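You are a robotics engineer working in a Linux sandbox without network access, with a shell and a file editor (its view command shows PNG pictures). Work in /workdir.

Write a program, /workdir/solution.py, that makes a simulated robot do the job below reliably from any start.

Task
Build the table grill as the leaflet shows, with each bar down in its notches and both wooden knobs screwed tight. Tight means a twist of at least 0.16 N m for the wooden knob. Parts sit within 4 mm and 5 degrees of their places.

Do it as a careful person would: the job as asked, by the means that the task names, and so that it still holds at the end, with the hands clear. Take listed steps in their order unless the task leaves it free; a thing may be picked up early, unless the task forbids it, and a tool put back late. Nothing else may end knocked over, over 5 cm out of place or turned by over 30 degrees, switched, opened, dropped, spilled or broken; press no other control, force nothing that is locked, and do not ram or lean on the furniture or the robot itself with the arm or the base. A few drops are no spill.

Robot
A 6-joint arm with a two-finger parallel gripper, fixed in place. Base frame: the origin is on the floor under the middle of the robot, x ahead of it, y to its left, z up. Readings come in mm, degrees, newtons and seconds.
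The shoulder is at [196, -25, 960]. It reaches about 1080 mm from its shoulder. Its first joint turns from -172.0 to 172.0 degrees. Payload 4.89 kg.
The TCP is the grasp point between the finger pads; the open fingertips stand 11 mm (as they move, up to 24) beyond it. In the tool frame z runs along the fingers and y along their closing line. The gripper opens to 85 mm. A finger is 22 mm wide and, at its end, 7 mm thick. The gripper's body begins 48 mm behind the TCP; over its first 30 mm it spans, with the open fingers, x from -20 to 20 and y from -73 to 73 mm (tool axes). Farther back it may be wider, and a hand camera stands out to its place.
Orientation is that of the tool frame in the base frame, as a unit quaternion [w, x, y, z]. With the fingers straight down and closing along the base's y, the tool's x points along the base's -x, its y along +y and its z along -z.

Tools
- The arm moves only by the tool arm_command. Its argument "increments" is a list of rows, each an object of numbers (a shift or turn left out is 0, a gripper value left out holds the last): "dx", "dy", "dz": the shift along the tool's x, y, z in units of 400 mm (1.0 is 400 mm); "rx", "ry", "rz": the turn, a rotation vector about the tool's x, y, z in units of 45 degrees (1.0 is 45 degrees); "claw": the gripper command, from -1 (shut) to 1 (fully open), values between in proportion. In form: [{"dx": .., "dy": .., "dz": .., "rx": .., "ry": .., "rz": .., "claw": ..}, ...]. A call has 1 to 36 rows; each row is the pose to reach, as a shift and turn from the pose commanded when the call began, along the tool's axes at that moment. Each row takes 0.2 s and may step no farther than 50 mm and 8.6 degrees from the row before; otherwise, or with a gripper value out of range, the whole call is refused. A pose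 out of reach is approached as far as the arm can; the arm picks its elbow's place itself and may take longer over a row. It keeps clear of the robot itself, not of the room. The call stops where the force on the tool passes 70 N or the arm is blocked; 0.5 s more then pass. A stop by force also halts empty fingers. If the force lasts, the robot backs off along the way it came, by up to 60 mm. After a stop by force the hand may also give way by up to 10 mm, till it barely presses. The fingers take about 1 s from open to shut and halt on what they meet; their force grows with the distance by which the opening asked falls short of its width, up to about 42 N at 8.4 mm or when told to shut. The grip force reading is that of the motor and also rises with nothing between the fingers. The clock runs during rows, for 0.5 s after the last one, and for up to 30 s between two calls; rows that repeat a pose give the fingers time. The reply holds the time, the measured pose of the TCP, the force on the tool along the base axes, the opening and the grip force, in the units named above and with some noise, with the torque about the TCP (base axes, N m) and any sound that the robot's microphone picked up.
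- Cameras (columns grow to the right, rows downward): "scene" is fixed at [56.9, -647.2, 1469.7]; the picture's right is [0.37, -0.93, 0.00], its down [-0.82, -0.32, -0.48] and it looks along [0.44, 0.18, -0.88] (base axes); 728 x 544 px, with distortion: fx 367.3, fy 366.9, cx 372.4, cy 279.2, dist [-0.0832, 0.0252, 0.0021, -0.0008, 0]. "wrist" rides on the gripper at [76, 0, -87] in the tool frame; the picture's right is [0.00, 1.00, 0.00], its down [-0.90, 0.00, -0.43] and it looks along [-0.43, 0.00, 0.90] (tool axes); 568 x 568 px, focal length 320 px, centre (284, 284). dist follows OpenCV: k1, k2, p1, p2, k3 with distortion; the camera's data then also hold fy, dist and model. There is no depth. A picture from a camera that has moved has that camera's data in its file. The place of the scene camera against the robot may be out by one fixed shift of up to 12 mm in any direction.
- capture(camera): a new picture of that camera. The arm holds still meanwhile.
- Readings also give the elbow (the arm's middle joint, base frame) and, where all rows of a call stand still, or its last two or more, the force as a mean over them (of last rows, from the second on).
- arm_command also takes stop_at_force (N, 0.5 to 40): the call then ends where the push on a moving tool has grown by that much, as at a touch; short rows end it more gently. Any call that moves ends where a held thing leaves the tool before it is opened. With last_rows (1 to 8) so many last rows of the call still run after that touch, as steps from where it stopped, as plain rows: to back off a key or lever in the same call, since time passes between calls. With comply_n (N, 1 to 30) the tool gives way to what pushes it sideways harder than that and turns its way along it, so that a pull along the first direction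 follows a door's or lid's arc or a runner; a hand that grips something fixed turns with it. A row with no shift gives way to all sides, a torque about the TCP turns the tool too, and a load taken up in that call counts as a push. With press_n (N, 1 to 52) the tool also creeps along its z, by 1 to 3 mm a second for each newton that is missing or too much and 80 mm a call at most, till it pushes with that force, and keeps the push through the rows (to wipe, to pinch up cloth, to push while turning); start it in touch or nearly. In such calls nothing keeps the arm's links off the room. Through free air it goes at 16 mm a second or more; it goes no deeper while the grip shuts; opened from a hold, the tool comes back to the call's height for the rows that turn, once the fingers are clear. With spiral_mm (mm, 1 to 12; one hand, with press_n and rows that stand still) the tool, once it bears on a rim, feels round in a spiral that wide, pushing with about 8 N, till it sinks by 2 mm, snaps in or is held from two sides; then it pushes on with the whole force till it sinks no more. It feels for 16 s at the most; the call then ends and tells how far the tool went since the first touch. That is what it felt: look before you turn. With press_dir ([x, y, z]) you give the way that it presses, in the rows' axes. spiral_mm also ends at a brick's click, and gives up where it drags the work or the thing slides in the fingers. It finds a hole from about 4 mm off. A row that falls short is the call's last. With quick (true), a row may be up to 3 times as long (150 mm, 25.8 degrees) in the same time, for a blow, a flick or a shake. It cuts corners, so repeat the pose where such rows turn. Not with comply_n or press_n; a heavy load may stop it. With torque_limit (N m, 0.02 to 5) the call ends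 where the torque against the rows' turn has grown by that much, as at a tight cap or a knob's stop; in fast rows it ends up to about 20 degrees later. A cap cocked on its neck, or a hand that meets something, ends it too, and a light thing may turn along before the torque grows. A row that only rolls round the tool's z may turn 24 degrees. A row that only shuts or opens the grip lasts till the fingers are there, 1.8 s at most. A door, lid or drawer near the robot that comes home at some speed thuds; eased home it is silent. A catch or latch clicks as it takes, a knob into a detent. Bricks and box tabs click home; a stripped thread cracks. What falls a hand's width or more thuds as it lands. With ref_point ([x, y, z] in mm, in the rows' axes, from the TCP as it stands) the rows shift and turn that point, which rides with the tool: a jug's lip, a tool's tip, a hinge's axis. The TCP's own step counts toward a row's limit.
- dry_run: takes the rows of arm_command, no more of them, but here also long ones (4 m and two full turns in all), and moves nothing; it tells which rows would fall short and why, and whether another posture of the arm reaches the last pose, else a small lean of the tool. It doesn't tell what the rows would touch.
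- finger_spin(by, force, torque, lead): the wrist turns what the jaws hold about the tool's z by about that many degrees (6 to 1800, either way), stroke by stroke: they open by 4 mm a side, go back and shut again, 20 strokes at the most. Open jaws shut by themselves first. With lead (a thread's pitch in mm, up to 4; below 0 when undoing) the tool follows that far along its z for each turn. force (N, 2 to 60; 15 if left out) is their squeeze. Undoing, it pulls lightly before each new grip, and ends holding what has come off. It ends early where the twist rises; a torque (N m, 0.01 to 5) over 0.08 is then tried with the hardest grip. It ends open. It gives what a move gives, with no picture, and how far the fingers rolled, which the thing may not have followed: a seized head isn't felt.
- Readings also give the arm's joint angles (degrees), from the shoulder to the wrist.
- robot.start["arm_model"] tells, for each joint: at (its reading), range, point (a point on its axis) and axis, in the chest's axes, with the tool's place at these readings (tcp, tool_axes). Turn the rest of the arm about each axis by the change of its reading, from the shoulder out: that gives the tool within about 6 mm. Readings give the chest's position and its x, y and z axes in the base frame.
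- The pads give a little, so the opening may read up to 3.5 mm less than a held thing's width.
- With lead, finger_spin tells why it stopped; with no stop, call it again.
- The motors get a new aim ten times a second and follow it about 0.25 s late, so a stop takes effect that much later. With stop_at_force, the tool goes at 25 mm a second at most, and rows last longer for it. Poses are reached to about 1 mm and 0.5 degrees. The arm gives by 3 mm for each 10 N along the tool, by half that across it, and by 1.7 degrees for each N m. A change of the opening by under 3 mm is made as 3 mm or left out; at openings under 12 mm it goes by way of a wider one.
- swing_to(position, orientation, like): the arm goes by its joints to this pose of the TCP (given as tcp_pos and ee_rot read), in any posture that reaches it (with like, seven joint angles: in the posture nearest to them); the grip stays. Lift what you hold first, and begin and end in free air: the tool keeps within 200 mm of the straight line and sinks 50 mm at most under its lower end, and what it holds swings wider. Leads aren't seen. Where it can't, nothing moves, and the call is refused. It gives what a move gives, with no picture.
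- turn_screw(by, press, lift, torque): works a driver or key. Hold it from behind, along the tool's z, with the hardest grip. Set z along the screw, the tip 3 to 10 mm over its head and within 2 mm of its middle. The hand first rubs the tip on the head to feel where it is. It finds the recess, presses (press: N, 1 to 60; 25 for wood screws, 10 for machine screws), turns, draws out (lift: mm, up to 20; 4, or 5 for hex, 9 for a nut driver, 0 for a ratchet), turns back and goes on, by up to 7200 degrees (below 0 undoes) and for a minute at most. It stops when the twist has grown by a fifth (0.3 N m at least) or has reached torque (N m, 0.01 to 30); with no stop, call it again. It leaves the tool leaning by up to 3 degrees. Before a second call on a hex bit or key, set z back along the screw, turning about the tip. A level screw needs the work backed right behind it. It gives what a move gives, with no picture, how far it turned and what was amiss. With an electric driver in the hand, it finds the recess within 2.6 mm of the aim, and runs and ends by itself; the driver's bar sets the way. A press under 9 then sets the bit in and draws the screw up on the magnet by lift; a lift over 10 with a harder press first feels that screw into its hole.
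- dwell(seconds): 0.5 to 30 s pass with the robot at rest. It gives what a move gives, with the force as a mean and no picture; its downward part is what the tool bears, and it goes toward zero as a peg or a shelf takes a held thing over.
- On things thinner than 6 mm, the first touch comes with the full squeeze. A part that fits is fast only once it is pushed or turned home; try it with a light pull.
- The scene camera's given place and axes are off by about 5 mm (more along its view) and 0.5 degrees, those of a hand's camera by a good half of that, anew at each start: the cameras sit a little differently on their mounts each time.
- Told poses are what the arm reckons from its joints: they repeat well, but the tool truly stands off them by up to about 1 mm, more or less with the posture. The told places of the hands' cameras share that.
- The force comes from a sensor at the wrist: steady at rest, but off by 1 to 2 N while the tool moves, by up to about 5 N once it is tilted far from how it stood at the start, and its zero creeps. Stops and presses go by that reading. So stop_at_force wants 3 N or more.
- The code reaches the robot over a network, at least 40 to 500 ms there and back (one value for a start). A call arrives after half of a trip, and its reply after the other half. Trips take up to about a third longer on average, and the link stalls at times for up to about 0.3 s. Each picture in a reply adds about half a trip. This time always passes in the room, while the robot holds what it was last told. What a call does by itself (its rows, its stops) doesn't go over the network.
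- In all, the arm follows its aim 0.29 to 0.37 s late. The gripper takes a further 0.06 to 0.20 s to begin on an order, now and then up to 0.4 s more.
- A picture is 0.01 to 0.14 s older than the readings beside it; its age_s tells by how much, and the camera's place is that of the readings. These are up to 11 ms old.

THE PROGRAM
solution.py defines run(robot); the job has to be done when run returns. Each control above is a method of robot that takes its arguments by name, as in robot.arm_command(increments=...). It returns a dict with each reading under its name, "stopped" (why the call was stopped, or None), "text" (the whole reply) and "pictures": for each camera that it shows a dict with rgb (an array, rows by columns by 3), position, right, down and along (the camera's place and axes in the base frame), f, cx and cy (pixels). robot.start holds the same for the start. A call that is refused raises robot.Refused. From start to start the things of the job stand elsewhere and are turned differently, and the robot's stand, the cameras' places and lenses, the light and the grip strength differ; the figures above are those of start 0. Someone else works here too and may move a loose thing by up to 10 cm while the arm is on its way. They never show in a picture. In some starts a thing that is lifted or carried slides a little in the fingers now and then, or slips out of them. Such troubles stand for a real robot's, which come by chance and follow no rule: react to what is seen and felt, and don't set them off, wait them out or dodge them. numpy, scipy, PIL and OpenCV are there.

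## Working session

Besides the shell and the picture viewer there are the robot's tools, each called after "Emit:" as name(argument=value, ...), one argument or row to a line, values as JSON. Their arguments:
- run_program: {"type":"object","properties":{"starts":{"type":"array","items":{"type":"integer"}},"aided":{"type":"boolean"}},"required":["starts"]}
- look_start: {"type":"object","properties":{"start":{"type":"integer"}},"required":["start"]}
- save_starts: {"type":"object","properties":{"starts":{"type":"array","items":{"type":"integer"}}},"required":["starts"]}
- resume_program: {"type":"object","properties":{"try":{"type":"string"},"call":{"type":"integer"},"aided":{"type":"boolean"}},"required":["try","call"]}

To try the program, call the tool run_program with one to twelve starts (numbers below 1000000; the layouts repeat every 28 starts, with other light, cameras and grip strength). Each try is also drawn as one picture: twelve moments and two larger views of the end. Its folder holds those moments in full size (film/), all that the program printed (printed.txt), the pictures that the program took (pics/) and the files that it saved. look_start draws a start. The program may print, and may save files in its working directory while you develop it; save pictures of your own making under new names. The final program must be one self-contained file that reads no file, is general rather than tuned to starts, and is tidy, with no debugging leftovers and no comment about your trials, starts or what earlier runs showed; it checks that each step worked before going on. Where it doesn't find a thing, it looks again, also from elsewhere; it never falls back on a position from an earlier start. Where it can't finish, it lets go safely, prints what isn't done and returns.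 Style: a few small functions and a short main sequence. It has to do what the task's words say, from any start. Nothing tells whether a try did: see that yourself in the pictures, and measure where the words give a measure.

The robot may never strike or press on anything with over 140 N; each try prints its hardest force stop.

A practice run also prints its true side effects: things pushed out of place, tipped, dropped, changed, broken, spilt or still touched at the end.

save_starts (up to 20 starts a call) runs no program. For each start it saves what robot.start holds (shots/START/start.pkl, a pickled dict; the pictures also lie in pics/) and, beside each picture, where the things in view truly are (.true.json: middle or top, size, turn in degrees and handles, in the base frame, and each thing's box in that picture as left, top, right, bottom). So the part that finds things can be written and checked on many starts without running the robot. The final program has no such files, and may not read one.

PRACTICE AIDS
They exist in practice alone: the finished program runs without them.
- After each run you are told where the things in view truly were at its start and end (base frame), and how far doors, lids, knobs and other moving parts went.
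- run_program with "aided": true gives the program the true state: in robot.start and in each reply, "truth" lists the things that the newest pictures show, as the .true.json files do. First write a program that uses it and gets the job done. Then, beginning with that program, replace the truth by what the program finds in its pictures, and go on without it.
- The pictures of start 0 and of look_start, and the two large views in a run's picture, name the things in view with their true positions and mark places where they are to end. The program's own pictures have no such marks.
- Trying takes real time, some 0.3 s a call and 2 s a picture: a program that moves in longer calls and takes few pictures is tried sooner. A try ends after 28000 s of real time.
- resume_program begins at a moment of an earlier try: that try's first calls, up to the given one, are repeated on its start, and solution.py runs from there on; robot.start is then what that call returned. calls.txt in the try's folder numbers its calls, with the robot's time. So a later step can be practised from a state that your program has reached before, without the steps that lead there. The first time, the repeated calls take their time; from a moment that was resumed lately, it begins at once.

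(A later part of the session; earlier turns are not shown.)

```bash
cd /workdir && sed -n 620,1130p solution.py
```

```text
    and where there is little room on one side, the open hand may keep to the other side by shift."""

    def __init__(self, tip, width, play, yaw=0, tilt=0, cost=0, shift=0, base=frame()):
        self.pose = base @ tool(tip, yaw, tilt) @ frame((0, 0, -fingertip(width)))
        self.width, self.opening, self.spot = width, width + play, (*tip[:2], width)
        self.cost, self.shift = cost, shift


def dip(tilt):
    """How far the corner of a leaning fingertip hangs below its middle."""
    return 11 * abs(np.sin(np.radians(tilt)))


def round_grasps(height, width, tilts):
    """Grasps across a cylinder. Those from its side reach as far round it as the table allows where it lies."""
    depths = [8 if abs(tilt) < 45 else (14 - dip(abs(tilt) - 90)) / abs(np.sin(np.radians(tilt))) for tilt in tilts]
    return [Grasp(apply(frame((0, 0, height), pitch=-tilt), (0, 0, -depth)), width, play, 0, tilt, 20 - play)
            for tilt, depth in zip(tilts, depths) for play in (18, 10)]


def handle_grasps(height, thickness, length):
    return [Grasp((0, 0, height + dip(tilt)), width, 15, yaw, tilt, cost)
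            for width, yaw, cost in ((thickness, 90, 0), (length, 0, 10)) for tilt in LEANS]


def lying_grasps(name, angles, offsets, height, play, tilts, shift=0, skews=(0,)):
    """Grasps across a part that lies rolled by one of the angles."""
    grasps = []
    for angle, x, skew in product(angles, offsets, skews):
        rest = frame(yaw=skew - heading(name, frame())) @ laid(name, angle)
        points = apply(rest, SHAPES[name].points)
        ys = points[abs(points[:, 0] - x) < 11.5, 1]
        grasps += [Grasp((x, (ys.min() + ys.max()) / 2, height + dip(tilt)), np.ptp(ys), play, yaw, tilt,
                         SHALLOW + abs(x) / 2, shift, inv(rest)) for yaw in (0, 180) for tilt in tilts]
    return grasps


GRASPS = {
    "firebox": [Grasp((0, 68.5, 68), 3, 11)],
    "knob": [*round_grasps(31, 32, (0, -60, -52, -70, 60, 52, 70, 80, -80, 90, -90, 100, -100, 110, -110, 125)),
             *round_grasps(6, 22, (90, -90, 115, -115))],
    "ash pan": handle_grasps(4, 12, 46),
    "coal grate": handle_grasps(6.5, 14.4, 39),
    # A cup that lies on its side is taken so that the camera looks into its mouth.
    "drip cup": [*(Grasp((0, 0, 12 + dip(tilt)), 36, 14, 0, tilt) for tilt in LEANS[:6]),
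                 *round_grasps(25.5, 36, (-45, -52, -60, -90)), *round_grasps(8, 36, (130, -130))],
    "gutter": [*(Grasp((x, 0, z + dip(tilt)), 22, 7, 0, tilt, abs(x) / 2 + cost, 2.6) for x in (0, 25, -25, -50, -70)
                 for z, cost in ((3.5, 0), (12.5, SHALLOW)) for tilt in LEANS[:8]),
               *lying_grasps("gutter", (90, 180), (0, 45, -45), 11, 20, (0, 20), 9.5)],
    # A comb that lies flat is taken by its edges and laid over a rim, where the wide open jaws can scoop it up.
    "comb": [*(Grasp((x, 0, z + dip(tilt)), 4, 10, 0, tilt, abs(x) / 2 + cost)
               for z, cost in ((26, 0), (33, 40), (41, SHALLOW)) for x in (0, 38, -38, 76, -76) for tilt in LEANS[:5]),
             *(Grasp((x, 0, 26), 4, 52, 0, tilt, abs(x) / 2 + 90) for x in (0, 38, -38) for tilt in (0, 20, -20)),
             *lying_grasps("comb", range(66, 115, 8), (0, 38, -38, 95, -95), 0.8, 10, (0,), 3.5)],
    # Between two bars there is room for the fingertips only. One that has rolled over is taken by a flank and a rim.
    "bar": [*(Grasp((0, y, 8 + dip(tilt)), 24.4, 8, 90, tilt, abs(y) / 2)
              for y in (0, 40, -40, 79, -79) for tilt in LEANS[:6]),
            *(Grasp((0, y, 18.3 + abs(tilt) / 8), 24.4, 6, 90, tilt, SHALLOW + abs(y) / 2)
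              for y in (0, 30, -30) for tilt in LEANS[:6]),
            *lying_grasps("bar", (41, 180), (0, 50, -50), 1, 8, (0, 20)),
            *lying_grasps("bar", (131,), (0,), 8, 8, (0, 20))],
}
# A round part that is hemmed in is taken anyhow. It may turn in the jaws, so it has to be laid down again.
MAKESHIFT = {name: [*lying_grasps(name, (90,), (0,), 5, 7, (0, 22, -22), 2.5, (0, 30, -30, 60, -60)),
                    *lying_grasps(name, (90,), (0, 12, -12), 5, 7, (0, 22, -22), 2.5, (90,)),
                    *lying_grasps(name, (180,), (0,), 10, 7, (0, 22, -22), 2.5)] for name in ROUND}


def turns(name):
    """The turns about its upright axis that leave a part looking the same."""
    return [frame(yaw=yaw) for yaw in range(0, 360, 15 if name in ROUND else 180)]


def clearance(T, width, obstacles, level):
    """The least gap between the hand, the wrist or the forearm at T and the obstacle points or the table."""
    q = joints(T, 7)
    if q is None:
        return -99
    elbow, end, wrist, _ = links(q)
    bones = np.r_[np.linspace(elbow[:3, 3], end[:3, 3], 9)[4:], apply(end, [(0, 30, 0)]),
                  apply(end, [(0, 80, 0), (-35, SIDE, 0), (40, SIDE, 0)]), apply(wrist, [(0, 0, 25), (0, 0, -30)])]
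    room, near = np.repeat([FOREARM_ROOM, WRIST_ROOM], [6, 5]), apply(inv(T), obstacles)
    near = near[norm(near - (0, 0, -60), axis=1) < 150]
    gaps = [hand(round(width)).distance(near), apply(T, hand(round(width)).points)[:, 2] - level,
            bones[:, 2] - level - room, cdist(bones, obstacles[::5]).min(1) - room]
    return np.concatenate(gaps).min()


def between_pads(g, T, points):
    """Whether any of the points would lie well between the pads in the grasp at T."""
    return (abs(apply(inv(T), points) - (0, 0, fingertip(g.width) - 19)) < (9, g.opening / 2, 16)).all(1).any()


def over(T, level):
    """The pose at carrying height above T."""
    return drawn_in(raised(T, max(level + 195 - T[2, 3], 0)))


def backed(T, distance):
    """The hand pose T, drawn upward in the plane of the pads."""
    up = np.array([0, 0, 1]) - T[2, 1] * T[:3, 1]
    return frame(distance * up / norm(up)) @ T


def aside(g, T, obstacles, level):
    """The pose of the open hand about the grasp at T."""
    options = [T @ frame((0, y, 0)) for y in (0, g.shift, -g.shift) if g.shift]
    return next((P for P in options if clearance(P, g.opening, obstacles, level) > 0.4), T)


def approach_cost(g, T, lift, obstacles, level):
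    """How awkward it is to come down to the grasp at T from lift above it; infinite if that can't be done."""
    if T[2, 2] > -0.3 or joints(T) is None or joints(raised(T, lift)) is None or joints(over(T, level), 3) is None:
        return np.inf
    gap, above = np.inf, raised(T, lift)
    for P in (aside(g, T, obstacles, level), backed(T, LIFT / 2), *line(above, over(T, level), 60), above):
        if (gap := min(gap, clearance(P, g.opening, obstacles, level))) < 0.4:
            return np.inf
    lean, slant = np.degrees([np.arccos(-T[2, 2] * 0.99999), abs(np.arcsin(T[2, 1]))])
    return lean + 3 * slant + 3 * max(10 - gap, 0) + abs(joints(T)[5]) / 20


def ways(name, poses, obstacles, level, grasps=None, lift=LIFT):
    """For each grasp that works on a part at one of the poses: the least cost of coming there, and that hand pose."""
    found = {}
    for g in GRASPS[name] if grasps is None else grasps:
        options = [pose @ turn @ g.pose for pose in poses for turn in turns(name)]
        costs = [approach_cost(g, T, lift, obstacles, level) for T in options]
        if min(costs) < np.inf:
            found[g] = min(costs), options[np.argmin(costs)]
    return found


def comb_picks(pose, obstacles, level, grasps):
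    """The ways to take a comb: by its faces, which the closing jaws may raise, or by its edges.
    Far from its middle, the edges hold only if there is room for the fingertips to reach below it."""
    def at(poses, grasps, points=obstacles):
        return ways("comb", poses, points, level, grasps)

    shape, side = SHAPES["comb"], np.sign(pose[2, 1])
    if apply(pose, shape.points)[:, 2].max() < level + 10:
        pose = frame((*apply(pose, shape.middle)[:2], level), heading("comb", pose)) @ laid("comb", 90 * side)
    faces, edges = [g for g in grasps if g.width < 10], [g for g in grasps if g.width > 10]
    found = at([pose], faces) or at([rolled("comb", pose, angle) for angle in (4, -4, 8, -8)], faces)
    if pose[2, 2] < 0.5:
        wide, points = [g for g in faces if g.opening > 40], np.r_[obstacles, apply(pose, shape.skin)]
        found = {**at([pose @ frame(roll=-SCOOP * side)], wide, points), **found}
    if pose[2, 2] < 0.75:
        room = min(apply(pose, shape.points)[:, 2].min() - level, 4.5)
        balanced = [g for g in edges if abs(g.spot[0]) < 50]
        found.update(at([raised(pose, -room)], edges if room > 4 else balanced) or at([pose], balanced))
    return found


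def picks(name, pose, obstacles, level, grasps=None):
    """The ways to take a part at that pose. The closing jaws may right a bar."""
    if name == "comb":
        return comb_picks(pose, obstacles, level, grasps or GRASPS[name])
    if name == "bar" and pose[2, 2] > 0.85:
        pose = max((rolled(name, pose, angle) for angle in range(-30, 31)), key=lambda T: T[2, 2])
    return ways(name, [pose], obstacles, level, grasps)


def best_way(here, there):
    """The least awkward grasp that works at both ends, and the hand poses there, or None."""
    g = min((g for g in here if g in there), key=lambda g: g.cost + here[g][0] + there[g][0], default=None)
    return g and (g, here[g][1], there[g][1])


def lift_of(seat):
    """How far above its seat a part hangs clear of the firebox and of what is on it."""
    return max(118 - seat[2, 3], LIFT)


def ways_to_seat(name, box, seat, obstacles, level):
    """A knob is first stood on its stud, and a bar is let into its notches from where the fingers still have room.
    A comb or the gutter may go in a little aslant, and then rights itself."""
    pivot, seat = frame(0.6 * SHAPES[name].middle), raised(seat, {"knob": 8, "bar": 10}.get(name, 0))
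    slants = (0, 3, -3, 6, -6) if name in ("comb", "gutter") else (0,)
    poses = [box @ seat @ pivot @ frame(roll=slant) @ inv(pivot) for slant in slants]
    return ways(name, poses, obstacles, level, lift=lift_of(seat))

# ---------------------------------------------------------------- finding things

TABLE = 750
COUNTS = {"ash pan": 1, "coal grate": 1, "gutter": 1, "bar": 6, "comb": 2, "knob": 2, "drip cup": 1}
HOLDERS = {"bar": "rack", "comb": "stand"}
RESTS = {"knob": [frame((22.5, 0, 16), pitch=-90), frame()], "comb": [frame((0, 0, 6))], "bar": [frame((0, 0, 30))]}
ROLLS = {"knob": (90, 0), "drip cup": (0, 90), "gutter": (0, 90), "bar": (41,), "comb": (0, 35, -35, 95, -95)}
PROOF = {"bar": 0.5, "comb": 0.42, "knob": 0.42, "rack": 0.38}


class Mishap(Exception):
    """A step went wrong and is worth another try."""


class Thing:
    """Something on the table. It has a seat while it is built into the firebox, a grip while it is held,
    and a source, its last known pose, from when it is disturbed until it is seen again."""

    def __init__(self, name, pose):
        self.name, self.shape, self.pose = name, SHAPES[name], pose
        self.seat = self.grasp = self.grip = self.source = None
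        self.views, self.missed, self.checked = [], [], False


class Bench:
    """The robot and what it knows of the table."""

    def __init__(self, robot):
        self.robot, self.arm = robot, Arm(robot)
        self.camera = inv(self.arm.pose) @ camera_pose(robot.start["pictures"]["wrist"])
        self.mount, self.level = np.eye(4), TABLE
        self.box, self.things, self.held, self.ground = None, [], None, np.zeros((0, 2))

    def add(self, name, pose):
        self.things.append(Thing(name, pose))
        return self.things[-1]

    def loose(self, name):
        return [thing for thing in self.things if thing.name == name and thing.seat is None]

    def seated(self, seat):
        return next((thing for thing in self.things if thing.seat is seat), None)

    def others(self, *things):
        """The shapes and poses of all but the given things."""
        for thing in self.things:
            if thing.seat is not None:
                thing.pose = self.box.pose @ thing.seat
            elif thing is self.held:
                thing.pose = self.arm.pose @ thing.grip
        return [(thing.shape, thing.pose) for thing in self.things if thing not in things]

    def hiding(self, thing):
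        """The shapes and poses of the things that may hide parts of this one."""
        return [(shape, T) for shape, T in self.others(thing)
                if shape is not SHAPES["rack"] and norm((T - thing.pose)[:2, 3]) < 300]

    def obstacles(self, *things):
        return np.vstack([apply(T, shape.skin) for shape, T in self.others(self.held, *things)])

    def fit(self, thing, views, leeway, axes=None):
        hiding = self.hiding(thing)
        return fit(thing.shape, thing.pose, views, leeway, axes, hiding)

    def holding(self):
        reply = self.arm.reply
        return "left the tool" not in str(reply["stopped"]) and reply["opening"] > self.held.grasp.width / 2

    def rise(self):
        """Goes up to carrying height: first straight up, and gently with a load."""
        start, top = self.arm.aim, over(self.arm.aim, self.level)
        clear = drawn_in(raised(start, min(LIFT, top[2, 3] - start[2, 3])))
        if not self.arm.follow([*line(start, clear, 10 if self.held else 45), *line(clear, top)]):
            raise Mishap("the hand was stopped, or lost its load, as it rose")

    def travel(self, goal, width=None):
        """Goes to a pose at carrying height, on the robot's side of the leaflet and above all parts."""
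        start, goal = self.arm.aim, drawn_in(goal)
        carried = hand(85).points
        if self.held:
            carried = np.r_[carried, apply(self.held.grip, self.held.shape.points)]
        limit = 780 if len(line(start, goal, 50, 10)) > 3 else np.inf
        for height in range(0, 200, 20):
            A, B = (drawn_in(raised(outward(T, min(limit - radius(T), 0)), height)) for T in (start, goal))
            way = swing(A, B)
            lows = [(apply(T, carried)[:, 2].min(), links(joints(T, 180))[1][2, 3] - FOREARM_ROOM) for T in way]
            if np.min(lows) > self.level + 125:
                break
        if not self.arm.follow([*line(start, A), *way, *line(B, goal)], width):
            raise Mishap("the hand was stopped, or lost its load, on its way")

    def look(self, goal=None):
        if goal is not None:
            self.travel(goal, None if self.held else 85)
        picture = self.robot.capture(camera="wrist")["pictures"]["wrist"]
        view = View(picture, self.camera, self.mount, self.arm.reply["opening"])
        self.arm.agree(view.tcp)
        return view

    def look_at(self, T, turn=0, distance=300):
        """A picture with T in its middle, taken from the robot's side or, with a turn, from round the corner."""
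        spot = (*T[:2, 3], self.level + 25)
        tilt = np.clip((radius(T) - 880) / 6, 0, 25) * (turn == 0)
        return self.look(tool(spot, bearing(T) + turn, tilt) @ frame(-apply(self.camera, (0, 0, distance))))


def overlaps(shape, T, others):
    """Whether, seen from above, the shape at T shares much of its ground with one of the others, holders aside."""
    ground = apply(T, shape.points[::3]) * (1, 1, 0)
    return any(other.hides(apply(inv(pose), ground), apply(inv(pose), (*T[:2, 3], 1e5)), 4).mean() > 0.3
               for other, pose in others
               if norm(pose[:2, 3] - T[:2, 3]) < 250 and other not in (SHAPES["rack"], SHAPES["stand"]))


def find(bench, name, views, centre, reach, known, count=1):
    """The poses of up to count things of this name that the views show apart from the known ones, surest first."""
    shape, found = SHAPES[name], []
    shift, twist = {"knob": (10, 25), "drip cup": (10, 25), "comb": (20, 4)}.get(name, (12, 4))
    for rest in RESTS.get(name, [frame()]):
        rough = sightings(name, raised(rest, bench.level), views, centre, reach)
        rough = ((T, colour) for T, colour in rough if radius(T) < 1150 and not overlaps(shape, T, known))
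        for T, colour in islice(rough, count + 6):
            T, edges = fit(shape, T, views, (shift, shift, 0, 0, 0, twist))
            found += [(edges + colour / 2, T)] if edges > PROOF.get(name, 0.55) else []
    poses = []
    for _, T in sorted(found, key=lambda entry: -entry[0]):
        poses += [] if overlaps(shape, T, [*known, *((shape, P) for P in poses)]) else [T]
    return poses[:count]


def firebox_poses(bench, views, centre):
    """The firebox's rough pose near centre, either way round, each with its support. Edges settle its heading."""
    shape = SHAPES["firebox"]
    spot = next((T for T, _ in sightings("firebox", frame((0, 0, bench.level)), views, centre, 400)), frame(centre))
    results = [fit(shape, spot @ frame(yaw=yaw), views, (30, 30, 0, 0, 0, 8)) for yaw in range(0, 180, 12)]
    T, _ = max(results, key=lambda result: result[1])
    return [fit(shape, T @ frame(yaw=yaw), views, (6, 6, 0, 0, 0, 3)) for yaw in (0, 180)]


def find_firebox(bench):
    """Finds the firebox, and from all round it the table's height and the true seats of the camera and the jaws."""
    for turn in (0, -30, 30):
        ahead = frame((*SHOULDER[:2], bench.level), turn)
        views = [bench.look(ahead @ tool((560, 0, 380), 0, 20))]
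        seen = sightings("firebox", frame((0, 0, bench.level)), views, apply(ahead, (800, 0, 0)), 600)
        T, colour = next(iter(seen), (None, 0))
        if colour > 0.3:
            views += [bench.look(frame(T[:3, 3], bearing(T)) @ tool(*pose)) for pose in (
                ((-20, -30, 270), 90, 0), ((-130, 0, 210), 0, 22),
                ((-20, 30, 270), -90, 0), ((-90, 110, 230), -120, -25))]
            results = [calibrate(SHAPES["firebox"], P, views) for P, _ in firebox_poses(bench, views, T[:3, 3])]
            edges, T, mount = max(results, key=lambda result: result[0])
            if edges > 0.55:
                bench.box, bench.mount, bench.level = bench.add("firebox", T), mount, T[2, 3]
                jaws = np.median([jaws_seen(view, mount) for view in views], 0)
                bench.camera = screw(-np.clip(jaws, -2.5, 2.5)) @ bench.camera
                return
    raise Mishap("the firebox wasn't found")


def find_leaflet(bench, views):
    """Notes the leaflet if it stands behind the firebox, where it could be in the hand's way."""
    behind = frame(bench.box.pose[:3, 3], bearing(bench.box.pose))
    guesses = [behind @ frame((x, y, 0), yaw)
               for x, y, yaw in product((130, 190, 250), range(-180, 181, 60), (-15, 10))]
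    results = [fit(SHAPES["leaflet"], T, views, (35, 35, 0, 0, 0, 14), T) for T in guesses]
    T, edges = max(results, key=lambda result: result[1])
    if edges > 0.55:
        bench.add("leaflet", T)


def missing(bench):
    counts = {name: count - sum(thing.name == name for thing in bench.things) for name, count in COUNTS.items()}
    return {name: count for name, count in counts.items() if count}


def sweep(bench, side):
    """Views from all over the table, with the hand turned to one side."""
    middle = frame((*SHOULDER[:2], bench.level), bearing(bench.box.pose))
    views = [bench.look(middle @ tool((480, 0, 330), 0, 15))]
    for step, out in ((-44, 780), (-34, 640), (-24, 800), (-12, 640), (0, 800), (12, 660), (22, 800), (33, 800)):
        spot = middle @ frame(yaw=step - 9 + 9 * side) @ frame((out, 0, 380), pitch=(640 - out) / 14)
        views.append(bench.look(spot @ tool((0, 0, 0), 90 * side)))
    return views


def find_holder(bench, name, views):
    """Notes the holder in which the loose parts of this name stand."""
    holder, poses = HOLDERS[name], [thing.pose for thing in bench.loose(name)]
    middle = frame((*np.mean(poses, 0)[:2, 3], bench.level), heading(name, poses[0]) - heading(name, frame()))
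    thing = next(iter(bench.loose(holder)), None) or bench.add(holder, middle)
    steps = range(len(poses) - COUNTS[name], COUNTS[name] - len(poses) + 1)
    guesses = [middle @ frame((19 * k, 0, 0) if name == "bar" else (0, 19 * k, 0)) for k in steps]
    hiding = bench.hiding(thing)
    results = [fit(thing.shape, T, views, (8, 8, 0, 0, 0, 3), others=hiding) for T in (thing.pose, *guesses)]
    thing.pose = max(results, key=lambda result: result[1])[0]


def survey(bench, side):
    """Sweeps the camera over the table and notes the missing parts, their holders and the leaflet."""
    views = [view.past(bench.box.shape, bench.box.pose) for view in sweep(bench, side)]
    if not bench.loose("leaflet"):
        find_leaflet(bench, views)
    for name, count in missing(bench).items():
        for T in find(bench, name, views, bench.box.pose[:3, 3], 800, bench.others(), count):
            bench.ground = np.r_[bench.ground, apply(T, bench.add(name, T).shape.points)[:, :2]]
        if name in HOLDERS and bench.loose(name):
            find_holder(bench, name, views)


def tumbled(bench, thing, views, reach):
    """The likeliest pose of a part that may have fallen and lie any way up, or None."""
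    name, shape = thing.name, thing.shape
    known = [(other, T) for other, T in bench.others(thing) if norm((T - thing.pose)[:2, 3]) < reach + 120]
    views = [view.without(known) for view in views]

    def likeliest(guesses, leeway, count, sunk):
        results = []
        for T in guesses:
            hiding = [(other, P) for other, P in known if norm((P - T)[:2, 3]) < 200]
            T, _ = fit(shape, T, views, leeway, frame(apply(T, shape.middle), heading(name, T)), hiding)
            afloat = apply(T, shape.points)[:, 2].min() > bench.level - sunk
            results.append((evidence(T, outlines_of(shape, T, views, hiding)) if afloat else -np.inf, T))
        return sorted(results, key=lambda result: -result[0])[:count]

    rests = [raised(laid(name, angle), bench.level + height)
             for angle in ROLLS.get(name, (0,)) for height in (0, 35, 90)]
    rests += [raised(laid(name, angle), bench.level) for angle in (30, -30, 55, -55) if name in FLAT]
    seeds = [T for rest in rests for T, _ in sightings(name, rest, views, thing.pose[:3, 3], reach)[:2]]
    seeds += [thing.pose @ frame(roll=angle) for angle in (8, -8, 33, -33, 55, -55, 90, -90) if name == "comb"]
    poses = [T for _, T in likeliest([thing.pose, *seeds], (18, 10, 20, 15 * (name in FLAT), 20, 5), 3, 20)]
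    if name in ROUND:
        sides = [(0, 0), (180, 0), *product((50, 90, 130), range(0, 360, 30))]
        poses = [rolled(name, frame(apply(T, shape.middle) - shape.middle), *side) for T in poses for side in sides]
    else:
        angles = range(0, 360, 20) if name in LONG else (0, 10, -10)
        poses = [rolled(name, T, angle) for T in poses for angle in angles]
    poses = [T for _, T in likeliest(poses, (8, 8, 8, 8, 8, 15) if name in ROUND else (8, 6, 8, 10, 4, 2), 4, 5)]
    poses = [rolled(name, T, angle) for T in poses for angle in (0, 14, -14)]
    best, T = likeliest(poses, (3, 3, 3, 5, 2, 1), 1, 4)[0]
    if name == "drip cup" and T[:2, 2] @ thing.pose[:2, 2] < -0.8:
        T = rolled(name, T, 180)  # On its side it looks the same either way round, so it is taken to lie as before.
    return T if best > 45 else None


def confirm(bench, thing, views, leeway=10):
    """Whether the views show the thing about where it was, a comb perhaps leaning. Its pose is then put right."""
    axes = frame(apply(thing.pose, thing.shape.middle), heading(thing.name, thing.pose))
    twist = 12 if thing.name in ROUND else 0.4 * leeway
    for lean in (0, 10) if thing.name == "comb" else (0,):
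        T, edges = bench.fit(thing, views, (leeway, leeway, 0, lean, 0, twist), axes)
        if edges > PROOF.get(thing.name, 0.55):
            thing.pose = T
            return True
    return False


def confirm_around(bench, thing):
    """Puts right the poses of the parts like this one that lie near it, and of their holder."""
    for other in [*bench.loose(thing.name), *bench.loose(HOLDERS.get(thing.name))]:
        if other is not thing and norm((other.pose - thing.pose)[:2, 3]) < 130:
            seen = confirm(bench, other, thing.views, 12 if other.name != "stand" else 18)
            if not seen and other.name != thing.name and len(thing.views) > 1:
                find_holder(bench, thing.name, thing.views)


def sight(bench, thing):
    """Looks at a loose part from nearby, and from all round if it isn't as it was. Tells whether it was seen."""
    for _ in range(3):
        thing.views, before = [bench.look_at(thing.pose)], thing.pose
        if thing.source is None and confirm(bench, thing, thing.views):
            confirm_around(bench, thing)
            return True
        thing.source = before
        thing.views += [bench.look_at(before, turn) for turn in (-80, 80)]
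        confirm_around(bench, thing)
        if (T := tumbled(bench, thing, thing.views, 330)) is None:
            return False
        thing.pose = T
        if norm((T - before)[:2, 3]) < 70:
            thing.source = None
            return True
    return False


def seek(bench, thing):
    """Searches the whole table for a part that has gone astray. Tells whether it was seen."""
    for side in (1, -1):
        if (T := tumbled(bench, thing, sweep(bench, side), 700)) is not None:
            thing.pose = T
            if sight(bench, thing):
                return True
    return False


def in_order(bench, name):
    """The loose parts of this name: first any that has been disturbed, then the least hemmed in and nearest."""
    def rank(thing):
        gaps = [norm((other.pose - thing.pose)[:2, 3]) for other in (bench.box, *bench.loose(name))]
        untouched = thing.source is None and gaps[0] > 110
        return untouched, thing.pose[2, 2] > 0.99, sum(gap < 43 for gap in gaps), gaps[0]
    return sorted(bench.loose(name), key=rank)


def sighted(bench, name):
    """Yields the loose parts of this name as they are seen; last those that have to be searched for."""
    for side in (1, -1):
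        if not bench.loose(name):
            survey(bench, side)
    things = in_order(bench, name)
    yield from (thing for thing in things if sight(bench, thing))
    yield from (thing for thing in things if thing.source is not None and seek(bench, thing))


def see_firebox(bench, views):
    """Updates the firebox's pose from the views, and tells whether it was about as before. If not, seeks it anew."""
    box, before = bench.box, bench.box.pose
    box.pose, edges = bench.fit(box, views, (4, 4, 0.3, 0, 0, 1.5))
    if edges > 0.5 and (len(views) > 1 or norm(apply(box.pose - before, box.shape.points), axis=1).max() < 3.5):
        box.source = None
        return True
    bench.rise()
    views = [bench.look_at(before, turn, 380) for turn in (-80, 0, 80)]
    T, edges = max(firebox_poses(bench, views, before[:3, 3]), key=lambda result: result[1])
    box.pose, box.source = (T, None) if edges > 0.5 else (before, before)
    return False

# ---------------------------------------------------------------- handling
```

```bash
cd /workdir && sed -n 1130,1599p solution.py
```

```text
TWIST = 0.25
PRESSING = [(90, 0), (-90, 0), *product((0,), (0, 15, 25, 33, 42)), (25, 42), (-25, 42), (155, -52), (-155, -52)]


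def in_pads(T):
    """The share of a small move of the hand that lies in the plane of its pads."""
    return screw(unscrew(T) * (1, 0, 1, 0, 1, 0))


def hover(bench, g, T):
    """Brings the open hand to just above T, and returns the view from there."""
    bench.travel(over(backed(T, LIFT), bench.level), g.opening)
    bench.arm.move(backed(T, LIFT))
    return bench.look()


def seize(bench, thing, g, T):
    """Comes down to the hand pose T by feel and shuts the jaws. Fingertips that are to skim the table feel for it."""
    arm, P = bench.arm, aside(g, T, bench.obstacles(thing), bench.level)
    arrived = arm.feel(backed(T, LIFT - 5), backed(T, 16), backed(P, 12), backed(P, 5), P)
    if not arrived and (short := arm.pose[2, 3] - T[2, 3]) > 2.5:
        if thing.name != "comb" or g.cost >= 40 or short > 13:
            raise Mishap(f"the hand met something above the {thing.name}")
        arm.move(backed(arm.pose, 4.5))  # Enough of a comb stands out above another that leans on it.
    if apply(T, hand(round(g.width)).points)[:, 2].min() < bench.level + 1.8:
        arm.feel(raised(P, -8), force=4)
        arm.move(raised(arm.pose, fingertip(g.width) - fingertip(g.opening)))
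    give = 14 if g in MAKESHIFT.get(thing.name, ()) else 4.5
    if not max(g.width - give, g.width / 2) < arm.grip(0) < g.width + 2.5:
        raise Mishap(f"the jaws missed the {thing.name}")


def bottom_seen(view, T):
    """Whether the cup shows its even bottom where, at T, it would show its rim round the darker inside."""
    inside, rim = (np.median(sample(view.logs, view.pixels(apply(T, rod(0, 0, rings)))[None]).mean(2))
                   for rings in ([(4, 31), (8, 31), (12, 31)], [(16.2, 31)]))
    return apply(inv(T), view.pose[:3, 3])[2] > 70 and rim < inside + 0.15


def grab(bench, thing, g, T):
    """Shuts the jaws on a loose part, with the hand pose T put right by a last look."""
    views, leeway = [hover(bench, g, T)], (4, 4, 0.5, 0, 0, 8 if thing.name == "knob" else 2)
    thing.source, thing.missed = thing.pose, [*thing.missed, g.spot]
    pose, edges = bench.fit(thing, views, leeway)
    if edges < 0.35:
        raise Mishap(f"the {thing.name} has moved")
    if thing.name == "drip cup" and abs(pose[2, 2]) < 0.7 and bottom_seen(views[0], pose):
        thing.pose, thing.source, thing.missed = rolled(thing.name, pose, 180), None, []
        raise Mishap("the drip cup lies the other way round")
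    pose = bench.fit(thing, views + thing.views, leeway)[0]
    T = pose @ inv(thing.pose) @ T
    seize(bench, thing, g, T)
    bench.held, thing.grasp, thing.missed = thing, g, []
    thing.source = min((pose @ turn for turn in turns(thing.name)), key=lambda P: norm((P @ g.pose - T)[:3, :3]))
    thing.grip = in_pads(inv(bench.arm.pose) @ T) @ inv(g.pose)


def way_out(bench, thing):
    """The shifts, up and then level, that free a part from under other things."""
    points = bench.obstacles(thing)
    gaps = thing.shape.distance(apply(inv(thing.source), points))
    points = points[(gaps > 2) & (gaps < 120)]
    for length, height, yaw in product((0, 12, 25, 40, 60), (2, 19), range(0, 360, 30)):
        shifts = [frame((0, 0, height)), frame(yaw=yaw) @ frame((length, 0, height), -yaw)]
        way = [shift @ thing.source for shift in line(*shifts, 4)]
        end = way[-1]
        covered = thing.shape.hides(apply(inv(end), points), apply(inv(end), (*end[:2, 3], -1e5)), 0.5).any()
        if not covered and all((thing.shape.distance(apply(inv(T), points)) > 0).all() for T in way):
            return shifts if length else []
    return []


def take(bench, thing, g, T):
    arm = bench.arm
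    grab(bench, thing, g, T)
    if shifts := way_out(bench, thing):
        arm.feel(*(shift @ arm.aim for shift in shifts), force=10)
    bench.rise()
    if not bench.holding():
        raise Mishap(f"the {thing.name} didn't come up")


def take_hold(bench, thing, g, T):
    """Shuts the jaws on the firebox or on a part of it, with the hand pose T put right by a last look."""
    before = bench.box.pose
    if not see_firebox(bench, [hover(bench, g, T)]):
        raise Mishap("the firebox has moved")
    seize(bench, thing, g, bench.box.pose @ inv(before) @ T)


def see_grip(bench, view):
    """Notes if the held part has slid in the jaws. It slides downward, as down has been for it since it was lifted."""
    thing, held = bench.held, view.tcp @ bench.held.grip
    lean = np.degrees(np.arctan2(-view.tcp[2, 0], -view.tcp[2, 2]))
    axes = view.tcp @ frame((0, 0, fingertip(thing.grasp.width) - 8), pitch=lean)
    sideways = 8 * norm(np.cross(held[2, :3], thing.source[2, :3]))
    _, kept = fit(thing.shape, held, [view], [0.5] * 6, axes)
    T, slid = fit(thing.shape, raised(held, -3), [view], (sideways, 0.3, 7, 0.3, 6, 0.3), axes)
    if slid > kept + 0.06:
        thing.grip = inv(view.tcp) @ axes @ in_pads(inv(axes) @ T @ inv(held) @ axes) @ inv(axes) @ held


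def let_go(bench, width):
    arm, thing = bench.arm, bench.held
    arm.follow([aside(thing.grasp, arm.aim, bench.obstacles(), bench.level) if thing else arm.aim], width)
    bench.held = None
    arm.follow(line(arm.aim, backed(arm.aim, LIFT), 10))


def lower(bench, seat):
    """Lowers the held part by feel. Tells whether it is in its seat, as the hand's height or else a picture shows."""
    arm, thing = bench.arm, bench.held
    T = bench.box.pose @ seat @ inv(thing.grip)
    if thing.name == "bar":
        arm.feel(raised(T, LIFT - 4), raised(T, 6), T, force=4)
        return arm.pose[2, 3] < T[2, 3] + 5
    arm.feel(raised(T, lift_of(seat) - 4), raised(T, 14), raised(T, -9), force=4)
    for search in ({}, {"spiral_mm": 4}):
        if arm.pose[2, 3] > min(T[2, 3], (bench.box.pose @ seat @ thing.grasp.pose)[2, 3] + 1) + 3 and bench.holding():
            arm.press([arm.aim] * 10, 7, **search)
    if not 3 < arm.pose[2, 3] - T[2, 3] < 12:
        return arm.pose[2, 3] < T[2, 3] + 3
    view, hiding = bench.look(), bench.hiding(thing)
    there, kept = (fit(thing.shape, P, [view], [1] * 6, others=hiding)[1]
                   for P in (bench.box.pose @ seat, view.tcp @ thing.grip))
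    return there > kept + 0.02


def put(bench, seat):
    """Brings the held part into its seat by sight and feel, and lets go once it is all the way down."""
    arm, thing = bench.arm, bench.held
    for _ in range(3):
        T = raised(bench.box.pose @ seat @ inv(thing.grip), lift_of(seat))
        bench.travel(over(T, bench.level))
        if not arm.move(T) or not bench.holding():
            break
        view = bench.look()
        see_grip(bench, view)
        if see_firebox(bench, [view]) and lower(bench, seat) and bench.holding():
            return let_go(bench, thing.grasp.opening)
        bench.rise()
    if not bench.holding():
        thing.source = bench.box.pose @ seat
    raise Mishap(f"the {thing.name} didn't go into its seat")


def set_down(bench, place):
    """Lowers the held part at that place till it stands on something, and lets go."""
    arm, thing = bench.arm, bench.held
    T = place @ inv(thing.grip)
    bench.travel(over(T, bench.level))
    if not arm.move(raised(T, LIFT)):
        raise Mishap("the hand was stopped, or lost its load, as it came down")
    arm.feel(raised(T, 10), raised(T, -6))
    let_go(bench, thing.grasp.opening)
    thing.pose = thing.source = place


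def free_hand(bench):
    """Empties and lifts the hand. A part that it still holds goes back to where it was taken from."""
    thing = bench.held
    if thing and not bench.holding():
        thing.pose = bench.arm.pose @ thing.grip
        thing.pose[2, 3], bench.held = thing.source[2, 3], None
        if norm((thing.pose - thing.source)[:2, 3]) < 30:
            thing.pose = thing.source
    elif thing:
        bench.rise()
        set_down(bench, thing.source)
    elif bench.arm.width == 0:
        let_go(bench, bench.arm.reply["opening"] + 7)
    bench.rise()


def astray(bench, thing, T):
    """How far the thing at T would reach beyond the ground on which parts were seen, and so perhaps off the table."""
    points = apply(T, thing.shape.points[::15])[:, :2]
    return np.r_[bench.ground.min(0) - points, points - bench.ground.max(0)].max()


def free_places(bench, thing, angle):
    """Poses on the known ground, well in reach, where the thing, rolled by the angle, would lie clear of all else."""
    taken, rest, found = bench.obstacles(thing)[::3, :2], raised(laid(thing.name, angle), bench.level), []
    for step, out, yaw in product(range(-45, 46, 3), range(560, 861, 30), range(0, 360, 45)):
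        T = frame((*SHOULDER[:2], 0), bearing(bench.box.pose) + step) @ frame((out, 0, 0), yaw) @ rest
        points, beyond = apply(T, thing.shape.points[::15])[:, :2], astray(bench, thing, T)
        if beyond < 0.3 * np.ptp(points, axis=0).min() and (room := cdist(points, taken).min()) > 15:
            found.append((norm(T[:2, 3] - thing.pose[:2, 3]) / 10 - min(room, 70) + 2 * max(beyond, 0), T))
    return [T for _, T in sorted(found, key=lambda place: place[0])[:40]]


def free_notches(bench, bar):
    """Poses in the rack's free notches, nearest first: in the row or drawn out of it."""
    rack = bench.loose("rack")[0]
    taken = bench.obstacles(bar, rack)
    notches = sorted(product(NOTCHES, (0, 28, -28)),
                     key=lambda at: norm(apply(rack.pose, (*at, 30)) - bar.pose[:3, 3]) + abs(at[1]))
    poses = [rack.pose @ frame((x, y, 30)) for x, y in notches]
    return [T for T in poses if bar.shape.distance(apply(inv(T), taken)).min() > 5]


def places(bench, thing):
    """Poses, best first, at which a part may be laid down for a new grasp."""
    name = thing.name
    if name == "comb":
        flat = frame((0, 0, 55), roll=-90)
        racks = bench.loose("rack") if len(bench.loose("bar")) == COUNTS["bar"] else []
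        return [rack.pose @ frame(yaw=yaw) @ frame((0, 64 + 12 * (yaw % 180 > 0), 0)) @ flat
                for rack in racks for yaw in range(0, 360, 90)]
    angles = ROLLS.get(name, (0,)) + (180,) * bool(name in ROUND and thing.pose[2, 2] < -0.8)
    on_table = [T for angle in angles for T in free_places(bench, thing, angle)]
    if name == "bar":
        notches = free_notches(bench, thing)
        return [*notches, *on_table, *(raised(rolled(name, T, 180), 10) for T in notches)]
    return on_table


def detour(bench, thing, starts, goals):
    """A way to lay the part where a grasp for its seat can take it or, if it lies upside down, to turn it part way.
    If need be, a long part is let go of before it is rolled all the way."""
    name, obstacles, level = thing.name, bench.obstacles(thing), bench.level
    options = places(bench, thing) if starts and goals else []
    for give, place in product((0, 10, 20, 30, 38) if name in LONG else (0,), options):
        poses = [raised(rolled(name, place, angle), give / 5) for angle in {give, -give}]
        way = best_way(starts, ways(name, poses, obstacles, level, starts))
        if way and (thing.pose[2, 2] < -0.8 or picks(name, place, obstacles, level, goals)):
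            return way


def fresh_picks(bench, thing, obstacles, grasps=None):
    """The ways to take the thing and nothing else, with those made dearer that have failed on it."""
    return {g: (cost + 70 * thing.missed.count(g.spot), T)
            for g, (cost, T) in picks(thing.name, thing.pose, obstacles, bench.level, grasps).items()
            if not between_pads(g, T, obstacles)}


def hop(bench, bar, starts, goals):
    """Nips a bar and moves it to the next notch or out of its row, where the fingers have room. False if it can't."""
    arm, obstacles, level = bench.arm, bench.obstacles(bar), bench.level
    for place in free_notches(bench, bar):
        shift = frame(place[:3, 3] - bar.pose[:3, 3])
        if norm(shift[:2, 3]) >= 55 or abs(shift[2, 3]) >= 3 or bar.pose[2, 2] <= 0.99:
            continue
        nips = {g: way for g, way in starts.items()
                if approach_cost(g, shift @ way[1], LIFT, obstacles, level) < np.inf}
        if nips and picks("bar", place, obstacles, level, goals):
            grab(bench, bar, *best_way(nips, nips)[:2])
            shift = frame((*(place - bar.source)[:2, 3], 0))
            height = 19 if abs(shift[:3, 3] @ place[:3, 0]) > 5 else 9
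            up = raised(arm.aim, height)
            kept = arm.follow([*line(arm.aim, up, 10), up, *line(up, shift @ up, 10), shift @ up,
                               *line(shift @ up, raised(shift @ up, 2 - height), 10)])
            let_go(bench, bar.grasp.opening)
            bar.pose, bar.source = place, None if kept else place
            return True
    return False


def free_slides(bench, thing):
    """Level shifts that keep a part on the table, run it into nothing and leave its middle in the open.
    Short ones come first, and those that bring it well in reach."""
    def sunk(T):
        return sum((shape.distance(apply(inv(P) @ T, thing.shape.skin[::2])) < -1).sum() for shape, P in others)

    others, shifts = [(shape, P) for shape, P in bench.others(thing) if norm((P - thing.pose)[:2, 3]) < 450], []
    allowed, rim = sunk(thing.pose) + 2, max(astray(bench, thing, thing.pose) + 5, 25)
    taken = bench.obstacles(thing)[:, :2]
    for yaw in range(0, 360, 15):
        for length in range(10, 200, 10):
            shift = frame(apply(frame(yaw=heading(thing.name, thing.pose) + yaw), (length, 0, 0)))
            if sunk(T := shift @ thing.pose) > allowed or astray(bench, thing, T) > rim:
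                break
            if length in range(40, 200, 30) and norm(taken - apply(T, thing.shape.middle)[:2], axis=1).min() > 22:
                shifts.append((length + 2 * max(radius(T), 960), shift))
    return [shift for _, shift in sorted(shifts, key=lambda entry: entry[0])]


def presses(bench, thing):
    """The ways to press on a flat part with the shut fingers, and their costs. Those tried before are dearer."""
    shape, level = thing.shape, bench.level
    ground = frame((*apply(thing.pose, shape.middle)[:2], level), heading(thing.name, thing.pose))
    spots = np.maximum(np.ptp(shape.points, axis=0) / 2 - 14, 0) * block((-1, -0.5, 0, 0.5, 1), (-1, 0, 1), (0,))
    ahead, standing = bearing(thing.pose) - heading(thing.name, thing.pose), apply(thing.pose, shape.points)
    obstacles = np.r_[bench.obstacles(thing), standing[standing[:, 2] > level + 14]]
    options = [Grasp((x, y, 4 + dip(tilt)), 0, 0, ahead + yaw, tilt, base=ground)
               for x, y, _ in np.unique(spots, axis=0) for yaw, tilt in PRESSING]
    costs = {g: approach_cost(g, g.pose, LIFT, obstacles, level) for g in options}
    return {g: cost + 70 * thing.missed.count(g.spot) for g, cost in costs.items() if cost < np.inf}


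def best_slide(bench, thing):
    """A press and a shift that bring a flat part to where it can be grasped, or None.
    A press on the line of the shift, and well ahead, turns the part least."""
    obstacles, costs, middle = bench.obstacles(thing), presses(bench, thing), apply(thing.pose, thing.shape.middle)
    for shift in free_slides(bench, thing)[:30]:
        along = inv(frame(middle, np.degrees(np.arctan2(shift[1, 3], shift[0, 3]))))
        tips = {g: apply(along @ g.pose, (0, 0, fingertip(0))) for g in costs}
        ranked = sorted(costs, key=lambda g: costs[g] + 5 * abs(tips[g][1]) - tips[g][0] / 2)
        clear = (g for g in ranked
                 if all(clearance(T, 0, obstacles, bench.level) > 1 for T in line(g.pose, shift @ g.pose, 15)))
        if picks(thing.name, shift @ thing.pose, obstacles, bench.level) and (g := next(clear, None)):
            return g, shift


def haul(bench, thing, g, shift):
    """Slides a flat part over the table, with the shut fingers pressing on it."""
    arm = bench.arm
    hover(bench, g, g.pose)
    arm.feel(raised(g.pose, 25), raised(g.pose, -8))
    arm.press(line(arm.aim, shift @ arm.aim, 6), 12, stop_at_force=25)
    thing.pose = thing.source = frame((*(arm.pose - g.pose)[:2, 3], 0)) @ thing.pose
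    thing.missed.append(g.spot)
    arm.move(raised(arm.aim, 25))


def bring(bench, name, seat):
    """Takes the next part of this name to its seat, or, if no one firm grasp does for that, part of the way."""
    stuck = []
    for thing in sighted(bench, name):
        obstacles = bench.obstacles(thing)
        starts = fresh_picks(bench, thing, obstacles)
        goals = ways_to_seat(name, bench.box.pose, seat, obstacles, bench.level)
        direct, way = best_way(starts, goals), None
        if not direct or (name == "bar" and direct[0].cost >= SHALLOW):
            firm = [g for g in goals if g.cost < SHALLOW or name != "bar"]
            if name == "bar" and hop(bench, thing, starts, firm):
                return
            way = detour(bench, thing, starts, firm)
            if not way and name in ROUND:
                way = detour(bench, thing, fresh_picks(bench, thing, obstacles, MAKESHIFT[name]), firm)
        if way or direct:
            g, start, goal = way or direct
            take(bench, thing, g, start)
            if way:
                return set_down(bench, goal @ inv(g.pose))
            put(bench, inv(bench.box.pose) @ goal @ inv(g.pose))
            thing.seat, thing.views = seat, [bench.look()]
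            return
        if name in (*FLAT, "comb") and thing.pose[2, 3] < bench.level + 25:
            stuck.append(thing)
    for thing in stuck:
        if slide := best_slide(bench, thing):
            return haul(bench, thing, *slide)
    raise Mishap(f"no {name} could be found and grasped")


def tighten(bench, knob):
    """Screws down a knob that stands on its stud, and proves the twist."""
    arm = bench.arm
    standing = bench.box.pose @ raised(knob.seat, 8)
    holds = ways("knob", [standing], bench.obstacles(knob), bench.level, GRASPS["knob"][:2])
    if not holds:
        raise Mishap("the knob is out of reach")
    g, T, _ = best_way(holds, holds)
    take_hold(bench, knob, g, T)
    for _ in range(5):
        arm.note(bench.robot.finger_spin(by=1080, force=20, lead=1.25, torque=TWIST), 1)
        if "torque asked for" in arm.reply["text"]:
            break
    arm.grip(0)
    free = arm.follow([arm.aim @ frame(yaw=k) for k in range(2, 40, 2)], torque_limit=TWIST)
    let_go(bench, g.opening)
    if free:
        knob.seat = None
        raise Mishap("the knob turns without getting tight")
    knob.views = [bench.look()]


def in_reach(box):
    """Whether the hand can work upright at both studs, and nearly so at the combs and the gutter."""
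    spots = [((-158, 0, 160), 0), ((158, 0, 160), 0), ((0, -97, 150), 5), ((0, 50, 170), 5)]
    return all(joints(tool(apply(box, spot), bearing(box), lean)) is not None for spot, lean in spots)


def nearer_place(bench):
    """The closest pose for the firebox that has all seats in reach and leaves room round the loose things, or None."""
    box, best, result = bench.box, np.inf, None
    others = np.vstack([apply(thing.pose, thing.shape.points[::2])[:, :2] for thing in bench.things
                        if thing is not box and thing.seat is None and thing.name != "stand"])
    for yaw, way in product(range(-24, 25, 4), range(-45, 46, 15)):
        shifts = (frame(apply(frame(yaw=bearing(box.pose) + way), (-length, 0, 0))) for length in range(0, 200, 3))
        T = next((T for shift in shifts if in_reach(outward(T := shift @ box.pose @ frame(yaw=yaw), 6))), None)
        if T is not None:
            gaps = [cdist(apply(P, box.shape.points[::4])[:, :2], others).min() for P in line(box.pose, T, 20)]
            cost = norm(T[:3, 3] - box.pose[:3, 3]) + abs(yaw) / 2 - min(gaps[-1], 35)
            if min(gaps) > 8 and cost < best:
                best, result = cost, T
    return result


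def draw_firebox(bench, goal):
    """Slides the firebox by its wall. The wall gives in the jaws, so the hand turns a little farther."""
    box, arm, g = bench.box, bench.arm, GRASPS["firebox"][0]
    options = [box.pose @ frame(yaw=yaw) @ g.pose @ frame(yaw=flip) for yaw in (0, 180) for flip in (0, 180)]
    T = min(options, key=lambda T: radius(T) + approach_cost(g, T, LIFT, bench.obstacles(), bench.level))
    take_hold(bench, box, g, T)
    grip, give = inv(arm.aim) @ box.pose, np.clip(unscrew(inv(box.pose) @ goal)[5], -3, 3)
    arm.follow(line(arm.aim, goal @ inv(grip) @ frame(yaw=-give), 4, 1.5), stop_at_force=25)
    box.pose = frame((*(arm.aim @ grip)[:2, 3], bench.level), unscrew(arm.aim @ grip)[5])
    let_go(bench, g.opening)
    bench.rise()
    box.pose, _ = bench.fit(box, [bench.look_at(box.pose)], (15, 15, 0, 0, 0, 8))


def inspect(bench, thing):
    """Checks that the part and its like are seated, from more sides if in doubt. One that isn't counts as loose."""
    bench.rise()
    views = [*thing.views, bench.look_at(bench.box.pose)]
    see_firebox(bench, views)
    for part in [part for part in bench.things if part.name == thing.name and part.seat is not None]:
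        for doubt in (0.035, 0.05):
            (_, there), (T, best) = (bench.fit(part, views, [leeway] * 6) for leeway in (0.7, 5))
            part.checked = there > 0.35 and (best < there + doubt or np.abs(unscrew(inv(part.pose) @ T)).max() < 2.5)
            if part.checked or len(views) > 2:
                break
            views += [bench.look_at(bench.box.pose, turn) for turn in (-80, 80)]
        if not part.checked and part.name != "knob":
            seen = best > PROOF.get(part.name, 0.55) + 0.03
            part.seat, part.pose, part.source = (None, T, None) if seen else (None, part.pose, T)
    if not thing.checked:
        raise Mishap(f"the {thing.name} isn't in its seat")


def build_in(bench, name, seat):
    free_hand(bench)
    if bench.box.source is not None:
        see_firebox(bench, [bench.look_at(bench.box.pose)])
    for _ in range(3):
        if name == "knob" and not in_reach(outward(bench.box.pose, 1)) and (goal := nearer_place(bench)) is not None:
            draw_firebox(bench, goal)
    if not bench.seated(seat):
        bring(bench, name, seat)
    if thing := bench.seated(seat):
        if name == "knob":
            bench.rise()
            tighten(bench, thing)
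        inspect(bench, thing)


# ---------------------------------------------------------------- the job

def get_bearings(bench):
    find_firebox(bench)
    for side in (1, -1):
        if missing(bench):
            survey(bench, side)


def attempt(action, bench, *details):
    try:
        action(bench, *details)
        return True
    except (Mishap, bench.robot.Refused, IndexError, ValueError) as trouble:
        print("Setback:", trouble)
        return False


def undone(bench):
    return [i for i, (_, seat) in enumerate(STEPS) if not (bench.seated(seat) and bench.seated(seat).checked)]


def run(robot):
    bench, tries = Bench(robot), [0] * len(STEPS)
    if attempt(get_bearings, bench) or attempt(get_bearings, bench):
        while (steps := undone(bench)) and tries[steps[0]] < 14:
            tries[steps[0]] += 1 if attempt(build_in, bench, *STEPS[steps[0]]) else 2
    attempt(free_hand, bench) or attempt(free_hand, bench)
    left = [STEPS[i][0] for i in undone(bench)]
    print("Not built in: " + ", ".join(left) if left else "The grill is built.")
```

```bash
cd /workdir && rm -rf src_v74 && cp -r src src_v74 && cp solution.py solution_v74.py && md5sum solution.py
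```

```text
db0e4ba0b4ad5c601386c96e9a1f1d87  solution.py
```

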